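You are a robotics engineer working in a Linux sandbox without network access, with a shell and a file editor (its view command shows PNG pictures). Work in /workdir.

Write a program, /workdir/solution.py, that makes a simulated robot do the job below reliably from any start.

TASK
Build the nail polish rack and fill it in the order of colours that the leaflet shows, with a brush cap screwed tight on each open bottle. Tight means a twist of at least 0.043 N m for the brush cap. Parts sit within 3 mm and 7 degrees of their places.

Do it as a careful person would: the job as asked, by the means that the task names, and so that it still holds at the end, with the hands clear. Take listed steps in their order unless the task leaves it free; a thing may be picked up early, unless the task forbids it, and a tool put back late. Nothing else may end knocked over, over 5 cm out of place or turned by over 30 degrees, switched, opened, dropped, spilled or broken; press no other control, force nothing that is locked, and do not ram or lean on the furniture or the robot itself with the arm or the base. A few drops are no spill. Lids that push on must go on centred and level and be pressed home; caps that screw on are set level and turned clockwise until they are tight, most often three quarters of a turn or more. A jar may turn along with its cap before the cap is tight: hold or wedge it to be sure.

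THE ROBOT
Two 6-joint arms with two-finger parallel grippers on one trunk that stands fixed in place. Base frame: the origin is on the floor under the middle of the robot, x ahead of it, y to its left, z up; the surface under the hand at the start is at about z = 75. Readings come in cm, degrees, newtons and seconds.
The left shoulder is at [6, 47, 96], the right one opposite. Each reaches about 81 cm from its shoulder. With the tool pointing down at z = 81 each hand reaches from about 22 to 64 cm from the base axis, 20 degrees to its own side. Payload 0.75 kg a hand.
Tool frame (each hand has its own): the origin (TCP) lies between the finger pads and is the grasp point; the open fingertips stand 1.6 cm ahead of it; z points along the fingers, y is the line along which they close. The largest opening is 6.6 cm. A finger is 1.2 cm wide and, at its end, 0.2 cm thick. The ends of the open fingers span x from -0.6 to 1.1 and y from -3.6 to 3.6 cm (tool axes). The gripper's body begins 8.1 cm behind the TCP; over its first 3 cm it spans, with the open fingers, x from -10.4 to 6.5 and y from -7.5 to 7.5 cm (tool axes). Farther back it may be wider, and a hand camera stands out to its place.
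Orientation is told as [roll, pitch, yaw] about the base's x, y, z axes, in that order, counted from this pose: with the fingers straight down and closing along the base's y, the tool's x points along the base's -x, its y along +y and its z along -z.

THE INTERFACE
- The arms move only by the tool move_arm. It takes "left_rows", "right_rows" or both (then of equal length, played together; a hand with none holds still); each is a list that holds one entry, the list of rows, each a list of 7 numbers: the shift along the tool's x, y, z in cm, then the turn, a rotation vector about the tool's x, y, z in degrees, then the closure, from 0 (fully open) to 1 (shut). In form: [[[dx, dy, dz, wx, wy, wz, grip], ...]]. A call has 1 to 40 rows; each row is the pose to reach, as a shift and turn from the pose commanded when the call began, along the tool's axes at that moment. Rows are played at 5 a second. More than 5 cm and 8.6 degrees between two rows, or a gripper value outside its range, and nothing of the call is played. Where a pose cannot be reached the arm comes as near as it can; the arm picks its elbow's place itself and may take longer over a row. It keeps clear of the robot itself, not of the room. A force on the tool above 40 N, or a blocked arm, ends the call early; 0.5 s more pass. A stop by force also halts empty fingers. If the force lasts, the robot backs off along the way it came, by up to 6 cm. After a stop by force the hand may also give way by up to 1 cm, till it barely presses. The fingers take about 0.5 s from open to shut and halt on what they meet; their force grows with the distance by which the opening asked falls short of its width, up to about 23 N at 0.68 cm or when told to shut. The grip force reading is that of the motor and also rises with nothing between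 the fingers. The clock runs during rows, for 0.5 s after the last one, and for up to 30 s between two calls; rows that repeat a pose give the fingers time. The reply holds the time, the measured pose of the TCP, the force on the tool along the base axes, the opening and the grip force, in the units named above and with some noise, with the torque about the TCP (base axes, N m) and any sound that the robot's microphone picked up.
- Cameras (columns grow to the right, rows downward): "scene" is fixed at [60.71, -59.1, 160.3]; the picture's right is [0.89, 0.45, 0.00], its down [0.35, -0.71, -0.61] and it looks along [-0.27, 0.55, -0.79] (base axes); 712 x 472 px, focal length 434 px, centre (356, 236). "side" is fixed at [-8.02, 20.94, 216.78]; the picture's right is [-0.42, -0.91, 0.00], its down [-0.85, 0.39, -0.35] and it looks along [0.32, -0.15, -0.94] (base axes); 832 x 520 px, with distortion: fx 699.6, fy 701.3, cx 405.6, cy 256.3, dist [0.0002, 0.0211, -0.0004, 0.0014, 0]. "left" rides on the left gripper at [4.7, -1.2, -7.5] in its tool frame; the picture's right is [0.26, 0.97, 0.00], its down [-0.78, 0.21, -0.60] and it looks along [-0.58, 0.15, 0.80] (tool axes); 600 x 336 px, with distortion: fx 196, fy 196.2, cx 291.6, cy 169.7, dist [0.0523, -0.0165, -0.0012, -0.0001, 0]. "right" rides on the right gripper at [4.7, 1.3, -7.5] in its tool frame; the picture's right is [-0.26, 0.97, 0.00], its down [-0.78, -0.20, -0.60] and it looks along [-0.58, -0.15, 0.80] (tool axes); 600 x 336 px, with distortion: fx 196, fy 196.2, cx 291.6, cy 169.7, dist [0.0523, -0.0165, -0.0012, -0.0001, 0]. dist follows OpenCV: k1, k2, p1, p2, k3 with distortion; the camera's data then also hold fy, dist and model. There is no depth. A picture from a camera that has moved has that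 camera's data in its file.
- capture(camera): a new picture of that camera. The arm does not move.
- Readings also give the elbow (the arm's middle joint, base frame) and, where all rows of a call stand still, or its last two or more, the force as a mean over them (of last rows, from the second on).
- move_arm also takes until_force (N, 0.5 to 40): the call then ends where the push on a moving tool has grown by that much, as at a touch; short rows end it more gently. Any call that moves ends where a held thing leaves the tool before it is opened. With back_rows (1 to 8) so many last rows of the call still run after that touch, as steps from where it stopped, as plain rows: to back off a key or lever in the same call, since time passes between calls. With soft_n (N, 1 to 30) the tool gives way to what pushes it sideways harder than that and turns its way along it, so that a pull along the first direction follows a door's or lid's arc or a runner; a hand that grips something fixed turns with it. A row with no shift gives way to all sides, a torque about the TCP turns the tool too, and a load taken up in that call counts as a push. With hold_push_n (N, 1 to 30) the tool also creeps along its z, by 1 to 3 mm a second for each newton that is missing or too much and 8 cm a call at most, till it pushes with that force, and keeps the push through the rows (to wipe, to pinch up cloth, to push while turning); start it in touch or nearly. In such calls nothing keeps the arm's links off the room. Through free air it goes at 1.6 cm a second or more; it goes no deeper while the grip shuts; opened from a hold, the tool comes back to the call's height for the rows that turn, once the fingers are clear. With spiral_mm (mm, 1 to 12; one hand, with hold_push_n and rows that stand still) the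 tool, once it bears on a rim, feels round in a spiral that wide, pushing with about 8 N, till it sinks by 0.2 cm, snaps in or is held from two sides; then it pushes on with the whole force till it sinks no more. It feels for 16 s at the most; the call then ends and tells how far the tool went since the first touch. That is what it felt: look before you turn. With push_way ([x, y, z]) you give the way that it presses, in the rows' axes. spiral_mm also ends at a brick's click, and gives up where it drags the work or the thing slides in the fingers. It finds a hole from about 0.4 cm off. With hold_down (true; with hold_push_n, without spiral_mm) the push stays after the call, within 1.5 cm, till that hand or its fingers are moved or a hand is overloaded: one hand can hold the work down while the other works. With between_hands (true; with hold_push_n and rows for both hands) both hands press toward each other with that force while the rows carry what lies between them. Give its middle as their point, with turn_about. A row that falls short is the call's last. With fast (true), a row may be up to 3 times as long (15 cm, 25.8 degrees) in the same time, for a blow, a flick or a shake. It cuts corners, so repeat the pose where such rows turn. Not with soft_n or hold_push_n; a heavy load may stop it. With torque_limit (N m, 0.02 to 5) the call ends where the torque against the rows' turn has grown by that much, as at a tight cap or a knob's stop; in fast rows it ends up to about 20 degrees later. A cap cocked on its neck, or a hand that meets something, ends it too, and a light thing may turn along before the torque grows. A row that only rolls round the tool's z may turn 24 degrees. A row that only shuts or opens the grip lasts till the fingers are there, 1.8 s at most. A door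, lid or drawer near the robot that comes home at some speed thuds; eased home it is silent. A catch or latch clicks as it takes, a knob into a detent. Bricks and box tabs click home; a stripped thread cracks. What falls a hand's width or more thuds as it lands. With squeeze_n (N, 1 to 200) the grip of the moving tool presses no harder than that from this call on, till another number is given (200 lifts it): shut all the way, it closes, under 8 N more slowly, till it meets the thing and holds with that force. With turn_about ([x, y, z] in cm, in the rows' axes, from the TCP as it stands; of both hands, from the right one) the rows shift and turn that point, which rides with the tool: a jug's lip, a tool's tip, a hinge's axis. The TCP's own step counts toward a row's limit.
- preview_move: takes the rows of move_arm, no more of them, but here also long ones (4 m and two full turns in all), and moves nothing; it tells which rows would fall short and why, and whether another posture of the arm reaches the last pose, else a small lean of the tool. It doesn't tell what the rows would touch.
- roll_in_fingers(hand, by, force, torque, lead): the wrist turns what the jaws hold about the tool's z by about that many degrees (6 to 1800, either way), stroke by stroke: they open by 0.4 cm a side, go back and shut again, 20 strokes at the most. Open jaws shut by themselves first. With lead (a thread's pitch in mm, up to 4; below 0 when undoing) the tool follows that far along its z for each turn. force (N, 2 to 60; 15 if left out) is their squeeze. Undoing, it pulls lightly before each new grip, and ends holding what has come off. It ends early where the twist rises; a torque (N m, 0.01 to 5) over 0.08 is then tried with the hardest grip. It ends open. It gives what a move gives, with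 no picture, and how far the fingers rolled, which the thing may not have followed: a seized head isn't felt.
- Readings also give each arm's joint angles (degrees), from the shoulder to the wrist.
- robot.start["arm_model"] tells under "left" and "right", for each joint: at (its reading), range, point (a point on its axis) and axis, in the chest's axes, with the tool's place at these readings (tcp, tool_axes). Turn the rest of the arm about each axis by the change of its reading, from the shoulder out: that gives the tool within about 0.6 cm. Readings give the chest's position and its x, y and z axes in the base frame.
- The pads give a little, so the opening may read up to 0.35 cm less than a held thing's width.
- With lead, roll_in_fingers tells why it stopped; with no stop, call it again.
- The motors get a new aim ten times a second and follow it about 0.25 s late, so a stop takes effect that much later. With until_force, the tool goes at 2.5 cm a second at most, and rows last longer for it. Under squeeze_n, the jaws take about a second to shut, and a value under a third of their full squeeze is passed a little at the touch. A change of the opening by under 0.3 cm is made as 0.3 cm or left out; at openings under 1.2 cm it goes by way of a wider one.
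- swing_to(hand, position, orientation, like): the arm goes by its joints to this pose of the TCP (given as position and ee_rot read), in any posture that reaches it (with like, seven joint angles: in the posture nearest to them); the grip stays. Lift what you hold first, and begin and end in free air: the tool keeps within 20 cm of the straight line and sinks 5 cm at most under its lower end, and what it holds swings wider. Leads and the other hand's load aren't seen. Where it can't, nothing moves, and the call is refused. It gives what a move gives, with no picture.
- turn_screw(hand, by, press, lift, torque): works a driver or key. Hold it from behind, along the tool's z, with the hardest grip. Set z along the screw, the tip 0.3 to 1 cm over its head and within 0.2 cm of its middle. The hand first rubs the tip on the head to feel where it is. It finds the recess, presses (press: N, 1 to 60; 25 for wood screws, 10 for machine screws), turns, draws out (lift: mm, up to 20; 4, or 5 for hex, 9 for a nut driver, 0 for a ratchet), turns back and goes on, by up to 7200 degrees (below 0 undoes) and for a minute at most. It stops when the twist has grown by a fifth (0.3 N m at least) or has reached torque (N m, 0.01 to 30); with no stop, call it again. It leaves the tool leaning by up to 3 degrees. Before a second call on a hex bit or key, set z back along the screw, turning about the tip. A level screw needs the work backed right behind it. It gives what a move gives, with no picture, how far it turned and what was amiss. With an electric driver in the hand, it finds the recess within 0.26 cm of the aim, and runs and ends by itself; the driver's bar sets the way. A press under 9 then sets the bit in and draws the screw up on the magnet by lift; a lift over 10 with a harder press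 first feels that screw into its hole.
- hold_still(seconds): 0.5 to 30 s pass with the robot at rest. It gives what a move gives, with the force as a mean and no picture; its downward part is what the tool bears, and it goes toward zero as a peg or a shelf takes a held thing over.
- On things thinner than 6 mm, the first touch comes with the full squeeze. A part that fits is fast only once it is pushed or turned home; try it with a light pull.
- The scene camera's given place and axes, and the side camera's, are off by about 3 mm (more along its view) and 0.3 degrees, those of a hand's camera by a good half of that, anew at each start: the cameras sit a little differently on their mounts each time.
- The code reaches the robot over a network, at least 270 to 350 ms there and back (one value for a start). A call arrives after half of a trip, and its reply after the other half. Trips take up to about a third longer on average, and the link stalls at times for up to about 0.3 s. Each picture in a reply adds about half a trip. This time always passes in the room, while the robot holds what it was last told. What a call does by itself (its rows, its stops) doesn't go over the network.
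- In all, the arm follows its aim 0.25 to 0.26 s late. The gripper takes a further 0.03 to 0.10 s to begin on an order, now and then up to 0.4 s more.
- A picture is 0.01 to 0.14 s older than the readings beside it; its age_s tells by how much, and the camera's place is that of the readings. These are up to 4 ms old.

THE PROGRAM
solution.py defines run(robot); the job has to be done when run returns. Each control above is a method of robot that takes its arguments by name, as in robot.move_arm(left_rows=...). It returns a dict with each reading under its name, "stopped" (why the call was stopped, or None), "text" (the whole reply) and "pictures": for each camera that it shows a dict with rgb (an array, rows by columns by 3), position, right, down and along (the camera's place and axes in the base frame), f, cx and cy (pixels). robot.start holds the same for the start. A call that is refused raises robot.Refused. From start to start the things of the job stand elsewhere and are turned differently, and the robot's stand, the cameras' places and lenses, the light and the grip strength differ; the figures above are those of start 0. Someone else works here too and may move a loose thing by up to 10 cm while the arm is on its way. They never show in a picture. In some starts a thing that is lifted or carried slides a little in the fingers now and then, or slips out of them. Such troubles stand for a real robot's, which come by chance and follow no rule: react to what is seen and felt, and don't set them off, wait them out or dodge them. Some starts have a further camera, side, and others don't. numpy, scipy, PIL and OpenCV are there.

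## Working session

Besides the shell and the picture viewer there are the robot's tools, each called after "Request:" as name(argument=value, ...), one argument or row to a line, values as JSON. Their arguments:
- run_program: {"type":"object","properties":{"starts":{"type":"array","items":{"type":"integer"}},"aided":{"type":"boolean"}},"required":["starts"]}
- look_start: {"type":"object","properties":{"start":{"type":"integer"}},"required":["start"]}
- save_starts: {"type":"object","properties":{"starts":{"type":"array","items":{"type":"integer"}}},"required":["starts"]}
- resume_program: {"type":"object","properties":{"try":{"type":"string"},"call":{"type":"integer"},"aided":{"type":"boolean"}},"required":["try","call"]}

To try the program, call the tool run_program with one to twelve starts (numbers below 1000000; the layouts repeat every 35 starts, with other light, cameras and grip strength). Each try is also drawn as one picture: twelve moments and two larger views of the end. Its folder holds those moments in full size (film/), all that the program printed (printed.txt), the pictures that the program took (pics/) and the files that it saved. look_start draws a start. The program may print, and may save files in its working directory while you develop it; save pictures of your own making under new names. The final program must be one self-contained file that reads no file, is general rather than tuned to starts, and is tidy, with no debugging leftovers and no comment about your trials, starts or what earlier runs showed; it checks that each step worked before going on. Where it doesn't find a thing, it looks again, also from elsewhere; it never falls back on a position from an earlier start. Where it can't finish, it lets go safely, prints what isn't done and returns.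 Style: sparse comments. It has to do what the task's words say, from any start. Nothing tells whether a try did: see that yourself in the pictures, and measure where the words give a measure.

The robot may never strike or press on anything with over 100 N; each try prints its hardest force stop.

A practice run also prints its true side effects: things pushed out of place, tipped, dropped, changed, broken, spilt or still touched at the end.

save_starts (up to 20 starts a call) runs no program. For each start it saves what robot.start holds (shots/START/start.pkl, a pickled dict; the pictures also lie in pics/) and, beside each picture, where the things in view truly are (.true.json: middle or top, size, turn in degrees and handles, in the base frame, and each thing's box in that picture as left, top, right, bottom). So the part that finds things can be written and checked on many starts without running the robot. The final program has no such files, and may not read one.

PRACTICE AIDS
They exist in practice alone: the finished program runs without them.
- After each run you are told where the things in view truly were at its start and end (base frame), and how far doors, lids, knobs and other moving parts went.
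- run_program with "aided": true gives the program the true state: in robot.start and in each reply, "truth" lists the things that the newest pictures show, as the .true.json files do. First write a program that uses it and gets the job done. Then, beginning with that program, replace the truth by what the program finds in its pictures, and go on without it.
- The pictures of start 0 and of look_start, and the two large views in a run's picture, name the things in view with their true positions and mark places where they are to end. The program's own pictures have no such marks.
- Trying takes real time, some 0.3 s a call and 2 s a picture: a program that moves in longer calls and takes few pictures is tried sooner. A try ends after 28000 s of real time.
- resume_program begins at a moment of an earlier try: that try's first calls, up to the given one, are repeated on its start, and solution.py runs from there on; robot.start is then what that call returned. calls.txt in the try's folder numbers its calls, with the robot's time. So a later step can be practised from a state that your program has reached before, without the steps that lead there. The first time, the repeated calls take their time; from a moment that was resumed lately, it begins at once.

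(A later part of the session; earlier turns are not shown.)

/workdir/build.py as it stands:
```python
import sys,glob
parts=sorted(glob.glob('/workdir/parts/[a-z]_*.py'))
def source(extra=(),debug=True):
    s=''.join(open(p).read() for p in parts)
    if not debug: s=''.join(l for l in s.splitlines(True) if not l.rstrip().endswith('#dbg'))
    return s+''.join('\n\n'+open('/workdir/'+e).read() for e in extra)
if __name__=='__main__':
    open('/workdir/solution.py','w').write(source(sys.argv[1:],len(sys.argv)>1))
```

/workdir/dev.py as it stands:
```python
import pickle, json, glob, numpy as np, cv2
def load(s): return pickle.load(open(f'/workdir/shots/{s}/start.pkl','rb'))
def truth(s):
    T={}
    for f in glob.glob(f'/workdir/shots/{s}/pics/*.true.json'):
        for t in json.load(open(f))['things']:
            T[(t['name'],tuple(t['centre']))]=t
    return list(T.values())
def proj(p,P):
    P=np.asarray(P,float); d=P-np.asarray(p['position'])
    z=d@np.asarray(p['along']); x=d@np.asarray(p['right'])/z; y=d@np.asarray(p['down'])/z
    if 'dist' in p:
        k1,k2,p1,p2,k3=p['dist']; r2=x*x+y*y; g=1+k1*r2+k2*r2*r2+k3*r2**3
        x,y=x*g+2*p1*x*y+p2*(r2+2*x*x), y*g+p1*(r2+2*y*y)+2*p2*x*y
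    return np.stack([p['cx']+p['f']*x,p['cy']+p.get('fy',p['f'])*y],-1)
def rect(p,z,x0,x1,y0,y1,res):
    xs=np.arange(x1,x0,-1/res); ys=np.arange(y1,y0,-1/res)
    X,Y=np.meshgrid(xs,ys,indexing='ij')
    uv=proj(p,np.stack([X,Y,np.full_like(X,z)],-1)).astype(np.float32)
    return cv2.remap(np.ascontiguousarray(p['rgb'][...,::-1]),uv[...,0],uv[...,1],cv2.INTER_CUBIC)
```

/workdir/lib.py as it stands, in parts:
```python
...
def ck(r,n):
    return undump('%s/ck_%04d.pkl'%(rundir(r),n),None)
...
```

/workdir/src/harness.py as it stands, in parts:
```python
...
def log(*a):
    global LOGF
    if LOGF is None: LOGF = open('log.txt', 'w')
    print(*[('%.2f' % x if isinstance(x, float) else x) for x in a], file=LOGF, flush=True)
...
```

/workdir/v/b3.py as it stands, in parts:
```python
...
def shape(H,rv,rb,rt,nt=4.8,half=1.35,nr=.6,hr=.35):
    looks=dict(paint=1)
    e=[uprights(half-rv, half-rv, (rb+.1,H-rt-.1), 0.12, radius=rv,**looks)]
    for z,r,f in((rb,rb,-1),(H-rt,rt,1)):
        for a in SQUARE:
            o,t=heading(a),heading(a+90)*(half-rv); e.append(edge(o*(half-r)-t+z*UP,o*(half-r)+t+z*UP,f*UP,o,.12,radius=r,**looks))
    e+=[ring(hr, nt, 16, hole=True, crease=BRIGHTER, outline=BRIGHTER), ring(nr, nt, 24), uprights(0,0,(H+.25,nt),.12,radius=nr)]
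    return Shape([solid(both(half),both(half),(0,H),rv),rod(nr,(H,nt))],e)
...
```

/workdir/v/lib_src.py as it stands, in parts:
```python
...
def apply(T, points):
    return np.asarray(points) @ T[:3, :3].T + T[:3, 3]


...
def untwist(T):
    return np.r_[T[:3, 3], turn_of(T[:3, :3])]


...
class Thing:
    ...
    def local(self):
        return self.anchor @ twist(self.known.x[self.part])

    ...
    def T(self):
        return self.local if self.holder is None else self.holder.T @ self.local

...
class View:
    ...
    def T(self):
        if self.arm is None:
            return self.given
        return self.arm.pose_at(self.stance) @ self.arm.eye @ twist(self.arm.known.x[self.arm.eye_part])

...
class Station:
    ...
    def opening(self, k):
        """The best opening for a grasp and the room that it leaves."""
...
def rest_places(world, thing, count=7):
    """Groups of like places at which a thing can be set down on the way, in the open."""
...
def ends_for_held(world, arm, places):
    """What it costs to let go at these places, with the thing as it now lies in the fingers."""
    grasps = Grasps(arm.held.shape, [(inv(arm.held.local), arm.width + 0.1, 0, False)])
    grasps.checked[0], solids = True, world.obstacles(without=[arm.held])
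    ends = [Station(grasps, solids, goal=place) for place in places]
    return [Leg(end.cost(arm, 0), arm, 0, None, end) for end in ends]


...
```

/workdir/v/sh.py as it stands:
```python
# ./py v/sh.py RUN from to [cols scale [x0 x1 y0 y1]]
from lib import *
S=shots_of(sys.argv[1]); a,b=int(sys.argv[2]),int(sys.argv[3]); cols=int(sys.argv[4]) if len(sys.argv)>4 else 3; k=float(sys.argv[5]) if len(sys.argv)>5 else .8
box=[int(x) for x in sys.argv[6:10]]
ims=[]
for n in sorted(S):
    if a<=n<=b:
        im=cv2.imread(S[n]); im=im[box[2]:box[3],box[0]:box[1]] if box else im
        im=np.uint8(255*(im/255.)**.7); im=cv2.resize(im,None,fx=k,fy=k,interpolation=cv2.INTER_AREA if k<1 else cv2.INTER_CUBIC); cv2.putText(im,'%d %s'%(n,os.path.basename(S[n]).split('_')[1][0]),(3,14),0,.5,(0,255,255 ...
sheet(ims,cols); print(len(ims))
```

```bash
cd /workdir; cat parts/h_small.py; sed -n '1,22p' parts/h_find.py | head -5; grep -n "^def ground" -A12 parts/h_find.py;  ./lc 041_start32 "ROUGH False w 1.61" 40 "^at grasp|^press|^near" | cut -c1-420 | head -20
```

```text
# ---------------------------------------------------------------- finding bottles and caps

def patch(middle, x, y, step, z=TRAY_TOP + 1):
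    steps = [np.arange(low, high + 0.01, step) for low, high in (x, y)]
    return np.dstack([*np.meshgrid(middle[0] + steps[0], middle[1] + steps[1], indexing='ij'), np.full([len(s) for s in steps], z)])


def learn_white(world, arm, views):
    """The colour of the bare table in this arm's camera."""
    solids = Solids([(t.T, t.shape.solids) for t in world.things])
    points = patch(world.middle, (-18, 17), (-45, 45), 1.5, TABLE).reshape(-1, 3)
    points, colours = points[solids.distance(points) > 1.5], []
    for view in views:
        at, _, shown = view.spots(points)
        colours.append(view.rgb[at][shown & ~solids.hide(view.T[:3, 3], points)])
    arm.white = np.median(np.vstack(colours), 0).astype(np.float32)


def ground(world, points):
    """Height of the table, or of a tray, the base or a seated tier, under each point."""
    height = np.full(points.shape[:-1], TABLE)
    for thing in world.all('tray') + world.all('base'):
        plate = thing.shape.solids[0]
        inside = (np.abs((points - thing.at) @ thing.T[:3, :2]) < plate[3:5] - 0.1).all(-1)
        height[inside] = TABLE + 2 * plate[5]
    for tier in world.all('tier'):
        if tier.place:
            inside = (np.abs((points - tier.at) @ tier.T[:3, :2]) < TIER.solids[0, 3:5]).all(-1)
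            height[inside & (points[..., 2] > tier.at[2])] = tier.at[2] + TIER.solids[0, 5]
    return height


def blobs(world, views, grid, free, worth, count):
    """Points of a level grid that have the wanted colour from all sides, best first."""
    total, weight = 0, 0.3
    points = grid.reshape(-1, 3)
    for view in views:
        at, far, shown = view.spots(points)
        value = worth[view.tones[at]]
        doubtful = shown & (cv2.dilate((value > 0.3).astype(np.uint8).reshape(grid.shape[:2]), np.ones((3, 3))).ravel() > 0)
        if doubtful.any():
            shown[doubtful] = ~world.blockers(view).hide(view.T[:3, 3], points[doubtful])
        good = shown * np.clip(25 / far, 0, 1.3) ** 2
        total, weight = total + good * np.maximum(value, -0.3), weight + good
    score = cv2.blur(np.float32(total / weight).reshape(grid.shape[:2]), (3, 3)) * free
    found = []
    while len(found) < count and score.max() > 0.12:
        at = grid[np.unravel_index(score.argmax(), score.shape)]
        found.append(at)
        score[np.linalg.norm(grid - at, axis=2) < 2.3] = 0
    return found


def best_views(world, views, point, count=8):
    """The views that show a point best, with their weights."""
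    points = point + 0.9 * np.vstack([np.eye(3), -np.eye(3)[:2]])
    weights = []
    for view in views:
        _, far, shown = view.spots(points)
        weights.append((shown & ~world.blockers(view).hide(view.T[:3, 3], points, 1.5)).mean() ** 2 * min(25 / far[0], 1.5) ** 1.5)
    return [(views[k], weights[k]) for k in np.argsort(weights)[::-1][:count] if weights[k] > 0.1]


class Hunt:
    """Search for the pose in which a bottle or cap covers its own colours in all views."""

    def __init__(self, world, shape, worth, views):
        self.world, self.shape, self.worth, self.views = world, shape, worth, views
        self.middle = shape.solids[0, :3]
        parts = [skin_of(s * (1, 1, 1, 0.9, 0.9, 0.93, 0.9))[::2] for s in shape.solids]
        self.points, self.hull = np.vstack(parts) - self.middle, shape.skin[::3] - self.middle
        self.paint = np.repeat(shape.paints, [len(p) for p in parts])
        self.weight = np.concatenate([np.full(len(p), (0.3, 1, 0.6)[k] / len(p)) for p, k in zip(parts, shape.paints)])

    def rested(self, R, at):
        hull = self.hull @ R.transpose(0, 2, 1) + at[:, None]
        return at + (ground(self.world, hull) - hull[..., 2]).max(1)[:, None] * UP

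    def score(self, R, at):
        points, total = self.points @ R.transpose(0, 2, 1) + at[:, None], 0
        for view, weight in self.views:
            spots, _, shown = view.spots(points)
            total = total + weight * (self.worth[self.paint, view.tones[spots]] * shown) @ self.weight
        return total / (0.3 + sum(weight for _, weight in self.views))

    def score_of(self, T):
        return self.score(T[None, :3, :3], apply(T, self.middle)[None])[0]

    def run(self, near, turns):
        random = np.random.default_rng(2)
        spots = patch(near, both(0.8), both(0.8), 0.4, near[2]).reshape(-1, 3)
        R, at = np.repeat(turns, len(spots), 0), np.tile(spots, (len(turns), 1))
        for size in (1, 0.7, 0.45, 0.25, 0):
            at = self.rested(R, at)
            score = self.score(R, at) - 0.03 * np.minimum(np.abs(R[:, 2]).sum(1) - 1, 0.3)
            best = np.argsort(-score)[:8]
            kept = np.tile(best, 20)
            moves = random.standard_normal((len(kept), 6)) * size * (0.25, 0.25, 0, 9, 9, 12) * (np.arange(len(kept)) >= 8)[:, None]
            moves[1::2, 3:5] = 0
            R, at = Rotation.from_rotvec(moves[:, 3:] * RAD).as_matrix() @ R[kept], at[kept] + moves[:, :3]
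        return float(score[best[0]]), pose(R[0], at[0]) @ shift(-self.middle)


STANDING = np.array([rz(a) for a in range(0, 90, 15)])
LYING = [np.array([rz(a + b) @ ry(90) for a in (-30, -15, 0, 15, 30, 45)]) for b in SQUARE]


def pin_down(world, thing, views, near, stand=None):
    """Fit a bottle or a cap near a point, or in a stand. Gives its merit, its shape, its pose and the match."""
    views, worth, found, best = best_views(world, views, near), verdicts(thing.colour), [], (0,)
    if not views:
        return best
    for shape in [thing.shape] if thing.identified else BOTTLE.values():
        hunt = Hunt(world, shape, worth, views)
        if stand is None:
            tried = [(*hunt.run(near, turns), hunt) for turns in LYING + [STANDING] * (thing.kind == 'bottle')]
            found += sorted(tried, key=lambda f: -f[0])[:3]
        else:
            found.append((hunt.score_of(stand), stand, hunt))
    top = max(f[0] for f in found)
    for _, T, hunt in [f for f in found if f[0] > max(top - 0.4 * abs(top), -0.15)]:
        thing.shape = hunt.shape
        thing.put(T, ROUGHLY)
        match = fit(world.known, thing, thing.shape.edges, [v for v, _ in views[:6]], world.blockers, thing.likeness)
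        if match:
            score = hunt.score_of(T @ twist(np.median(match.error.reshape(-1, 6), 0))) + 0.2 * (stand is not None)
            log('     pinned', str(thing), top, score, match.support)  #dbg
            if score > 0.05 and match.support > (0.62 if thing.kind == 'cap' else 0.55 - 0.1 * score):
                best = max(best, (score + match.support, hunt.shape, T, match), key=lambda b: b[0])
    thing.put(NOWHERE, ROUGHLY)
    return best


def stands_for(world, thing):
    """The poses in which a cap stands in the tray or in a bottle, or a bottle in a pocket."""
    if thing.kind == 'cap':
        necks = [b.T @ shift(0, 0, CAP_SEAT + 0.5) for b in world.all('bottle') if b.place and b.shape is BOTTLE[False]]
        return [world.all('tray')[1].T @ shift(p) for p in STANDS] + necks
    return [t.T @ shift(k * POCKET_PITCH, 0, 0.8 - POCKET_DEPTH) for t in world.all('tier') if t.place for k in (-1, 0, 1)]


def find_small(world, thing, views, near, reach):
    """Search for a bottle or a cap: in its stands, on the table and on the rack. True if it was found."""
    is_cap, best = thing.kind == 'cap', (0,)
    solids = Solids([(t.T, t.shape.solids[t.kind in ('tray', 'base'):]) for t in world.things])
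    spots = [(T[:3, 3] + 1.7 * UP, T) for T in stands_for(world, thing) if solids.distance(T[None, :3, 3] + 1.7 * UP)[0] > 0.3]
    grids = [patch(near, both(reach), both(reach), 0.4, TABLE + (1.2 if is_cap else 1.9))]
    grids.append(patch(world.all('base')[0].at, both(13), both(13), 0.4, TABLE + 20))
    grids[1][..., 2] = ground(world, grids[1]) + (0.9 if is_cap else 1.4)
    for grid in grids:
        free = solids.distance(grid.reshape(-1, 3)).reshape(grid.shape[:2]) > 0.4
        free &= (grid[..., 0] > world.edge + 1.2 * is_cap - 0.5) & (grid is grids[0] or grid[..., 2] > TABLE + 2.2)
        spots += [(p, None) for p in blobs(world, views, grid, free, verdicts(thing.colour)[2 if is_cap else 1], 5)]
    for near, stand in spots:
        best = max(best, pin_down(world, thing, views, near, stand), key=lambda b: b[0])
        if best[0] > 1:
            break
    if best[0]:
        _, thing.shape, T, match = best
        thing.put(T, ROUGHLY)
        thing.identified = True
        believe(world.known, match)
    return best[0] > 0


# ---------------------------------------------------------------- finding flat things

class Plan:

LEG cap right 4.56 4.56 ROUGH False w 1.61 tilts 12.00 13.74 [.11 3.41 -.03 2.31] [57. -19.9 75.86] 91.74| cap b2.7 n52 s1.00 x7 | cap b1.4 n52 s0.94 x0 
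rough 1.61 .26| pinned cap .06 .28 .78
find cap True [35.34 -3.25 87.2 ] 13.01
END cap [7.65 29.2 12.41] 141.83 unseen
== ck 826 carried cap t=1799| cap b3.8 n49 s0.17 x14 NO| cap b6.6 n49 s0.29 x15 NO
TROUBLE the cap is not where it was 829
== ck 829 trouble t=1804| cap b3.9 n74 s0.15 x7 NO| cap b11.1 n74 s0.28 x9 NO| pinned cap .08 .31 .28| pinned cap .51 .50 .45| pinned cap .51 .46 .43| pinned cap .51 .43 .51| pinned cap .38 .36 .31| pinned cap .38 .27 .65| pinned cap .38 .29 .41| pinned cap .45 .33 .33| pinned cap .45 .35 .27| pinned cap .45 .39 .36| pinned cap .45 .38 .28| pinned cap .45 .39 .30| pinned cap .45 .22 .26| pinned cap .41 .23 .27| pinne
find cap True [32.91 7.53 77.28] 82.07
TROUBLE the cap cannot be taken 843
== ck 843 trouble t=1841
TROUBLE the cap cannot be taken 843
== ck 843 trouble t=1841
TROUBLE the cap cannot be taken 843
== ck 843 trouble t=1841
TROUBLE the cap cannot be taken 843
== ck 843 trouble t=1841
TROUBLE the cap cannot be taken 843
```

```bash
cd /workdir; ./py v/sh.py 041_start32 795 826 4 .62; grep -n "find cap\|find .*bottle" runs/041_start32/log.txt | head -14 | cut -c1-90;  grep -n "find cap" runs/041_start28/log.txt | cut -c1-90; grep -n "^LEG cap" runs/041_start28/log.txt runs/041_start32/log.txt| cut -c1-190
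```

```text
8
116:find red bottle True [ 40.6  -17.04  75.45] 0.45
119:find orange bottle True [ 39.42 -40.09  75.62] 0.67
123:find yellow bottle True [ 29.93 -14.64  76.26] 90.41
130:find green bottle True [ 52.58 -42.26  75.61] 1.41
134:find teal bottle True [ 36.3  -24.44  75.66] 0.74
137:find blue bottle True [ 47.14 -36.08  75.57] 0.75
143:find purple bottle True [ 30.44 -32.42  75.67] 0.49
150:find pink bottle True [ 55.23 -36.99  76.4 ] 89.72
154:find brown bottle True [ 28.72 -44.38  76.37] 90.09
158:find cap True [ 25.29 -30.92  76.61] 91.32
161:find cap True [ 42.96 -32.96  76.47] 90.97
165:find cap True [ 57.3  -27.3   75.94] 91.55
169:find cap True [ 57.04 -21.58  75.91] 91.79
1315:find cap True [35.34 -3.25 87.2 ] 13.01
157:find cap True [ 42.09 -35.87  76.49] 91.70
160:find cap True [ 36.7  -39.66  76.51] 91.85
163:find cap True [ 61.5  -36.91  75.98] 91.65
170:find cap True [18.18 -8.68 76.25] 97.20
runs/041_start28/log.txt:872:LEG cap right 2.93 2.93  True w 1.70 tilts 39.38 52.07 [0.27 2.9  0.6  2.9 ] [ 36.23 -41.3   76.48] 91.88
runs/041_start28/log.txt:1006:LEG cap right 2.93 2.93  True w 1.70 tilts 39.17 51.12 [0.25 2.9  0.6  2.9 ] [ 40.48 -35.28  76.45] 91.67
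runs/041_start28/log.txt:1255:LEG cap right 4.28 4.28  True w 1.70 tilts 31.62 59.90 [0.32 3.5  0.6  2.9 ] [ 59.86 -37.35  75.95] 91.62
runs/041_start32/log.txt:944:LEG cap right 2.80 2.80  True w 1.70 tilts 38.77 52.12 [0.34 2.9  0.6  2.9 ] [ 26.7  -31.86  76.57] 91.27
runs/041_start32/log.txt:1072:LEG cap right 4.06 4.06  True w 1.70 tilts 31.00 59.72 [0.29 2.9  0.6  2.9 ] [ 41.6  -33.95  76.46] 91.00
runs/041_start32/log.txt:1193:LEG cap right 5.46 5.46  True w 1.70 tilts 41.33 52.15 [-0.07  2.5   0.6   2.9 ] [ 56.59 -25.76  75.92] 91.43
runs/041_start32/log.txt:1289:LEG cap right 4.56 4.56 ROUGH False w 1.61 tilts 12.00 13.74 [ 0.11  3.41 -0.03  2.31] [ 57.   -19.9   75.86] 91.74
```

View /workdir/v/a.png

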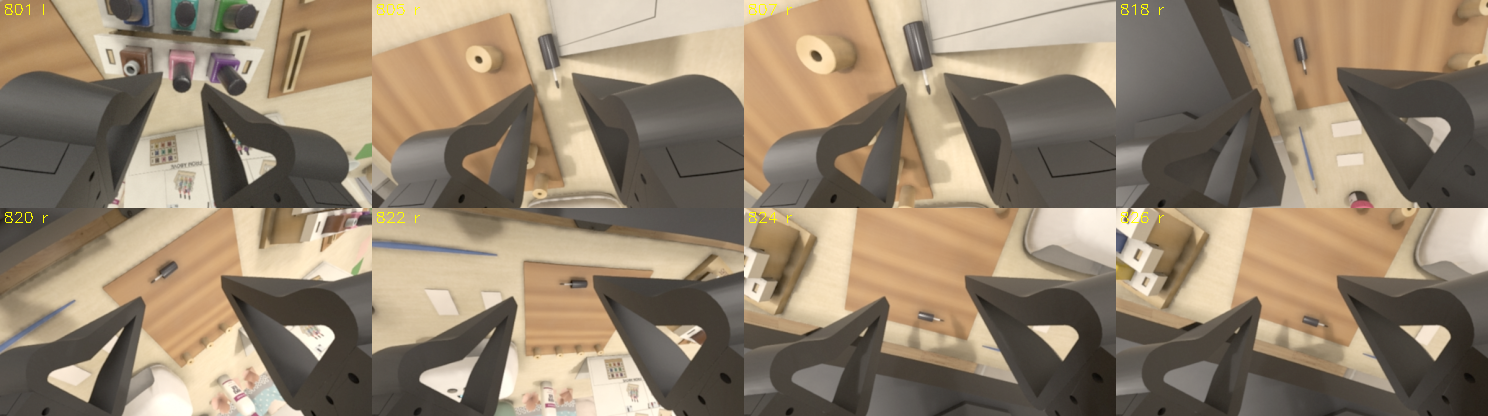

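```bash
cd /workdir; python3 - <<'EOF'
import glob,re
for f in sorted(glob.glob('runs/04[01]_*/log.txt')):
    best=None; out=[]
    for l in open(f):
        m=re.match(r'\s+pinned cap (\S+) (\S+) (\S+)',l)
        if m:
            t,s,u=map(float,m.groups())
            if s>0.05 and u>0.62 and (best is None or s+u>sum(best)): best=(s,u)
        if l.startswith('find '):
            if l.startswith('find cap True'):
                p=[float(x) for x in re.search(r'\[(.*)\]',l).group(1).split()]
                out.append('%.2f+%.2f(%d,%d,%d)'%(*best,*p))
            best=None
    print(f.split('/')[1][-2:],' '.join(out).replace('0.','.'))
EOF
```

```text
15 .40+.82(52,-29,76) .38+.91(56,-32,76) .31+.96(64,-24,75) .32+.94(60,2,75)
19 .31+.89(50,-12,76) .24+.92(50,-32,76) .23+.94(55,-8,75) .23+.95(62,-21,75)
13 .38+.89(46,-13,76) .39+.92(70,-37,75) .44+.87(58,-10,76) .26+.89(62,-20,76) .35+.90(40,-29,76) .13+.67(44,8,80)
23 .27+.88(50,-23,76) .29+.90(34,-26,76) .34+.86(59,-7,75) .27+.82(71,-16,75) .12+.79(35,5,77)
24 .44+.88(28,-38,76) .40+.92(32,-25,76) .33+.90(57,-20,76) .32+.92(54,-8,75) .10+.79(38,1,77)
25 .42+.73(45,-20,76) .32+.84(54,-27,76) .44+.84(43,-20,75) .44+.78(47,-19,75) .30+.86(48,-25,76)
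27 .38+.88(30,-24,76) .37+.76(59,-6,76) .42+.90(34,-27,76) .33+.93(59,-14,76) .31+.94(46,-20,76)
28 .24+.94(42,-35,76) .24+.80(36,-39,76) .28+.91(61,-36,75) .30+.78(18,-8,76)
29 .44+.87(36,-46,75) .39+.92(44,-44,76) .21+.91(58,-25,75) .26+.70(57,-19,75) .33+.94(42,-14,76) .20+.68(30,5,77)
30 .39+.72(30,-43,76) .36+.76(50,-29,76) .27+.89(59,-19,75) .25+.90(63,-31,75) .25+.82(23,-7,80) .26+.90(26,-3,77) .54+.74(37,2,83) .48+.64(36,2,82) .26+.91(48,25,76) .32+.73(31,-1,77)Traceback (most recent call last):
  File "<stdin>", line 12, in <module>
TypeError: Value after * must be an iterable, not NoneType
```

```bash
cd /workdir; ./lc 041_start34 "LEG cap right 5.16" 14 "^at grasp|^press|^near" | cut -c1-420 | head -6; ./py v/sh.py 041_start34 1014 1026 4 .62;  cat > v/q2.py <<'EOF'
from lib import *
for r,n in (('041_start34',1026),('041_start23',746)):
    J=ck(r,n); W=J.world
    for arm in W.arms.values():
        if arm.held:
            t=arm.held; print(r,arm.name,'local',untwist(t.local),'axis in tool',t.local[:3,2],'axis',t.T[:3,2],'w',arm.width, 'middle',apply(t.local,t.shape.solids[0,:3]))
            P=[p for g in rest_places(W,t) for p in g]; L=ends_for_held(W,arm,P)
            print(len(P),'least',np.unique(np.round([l.end.least[0] for l in L],1)),'rooms',np.unique(np.round([l.end.opening(0)[0] for l in L if l.end.least[0]<9],2)))
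EOF
./py v/q2.py
```

```text
LEG cap right 5.16 10.45 False w 1.70 tilts .59 .00 [-.12 3.5 .35 2.9 ] [58.15 -20.03 76.4 ] 90.59| cap b2.6 n66 s0.78 x4 | cap b1.3 n67 s0.82 x11 | cap b3.3 n48 s0.51 x7 
in hand [.11 -.07 .02 .01 .91 -2.88] [.11 .02 .04 .43 2.37 1.2 ] 1.38| cap b0.8 n46 s0.49 x1 NO| cap b5.2 n46 s0.87 x11 
slid inf
TROUBLE the cap has slid in the fingers 1026
== ck 1026 trouble t=2220
3
041_start34 right local [  0.27  -0.01   0.34 143.86  -1.4  105.91] axis in tool [ 0.95 -0.03 -0.3 ] axis [-0.68  0.68  0.28] w 1.38 middle [ 1.9  -0.06 -0.17]
53 least [0.1] rooms [-0.65 -0.39 -0.38 -0.37 -0.36 -0.35 -0.34 -0.33]
041_start23 right local [   1.51   -0.02    2.32    0.18 -136.3     0.07] axis in tool [-0.69 -0.   -0.72] axis [-0.05 -0.    1.  ] w 1.67 middle [ 0.33 -0.02  1.09]
648 least [0.7 1.3 2.9 5.2 5.3 inf] rooms [-7.21 -7.2  -7.11 -7.1  -7.08 -7.05 -6.91 -6.04 -6.03 -6.01 -6.   -5.83 -5.78 -2.73 -2.72 -2.36 -2.32 -2.13 -2.12 -1.85 -1.83 -1.76 -1.72 -1.57 -1.48 -1.37 -1.29 -1.25 -1.23 -1.2  -1.03 -0.9  -0.6 ]
```

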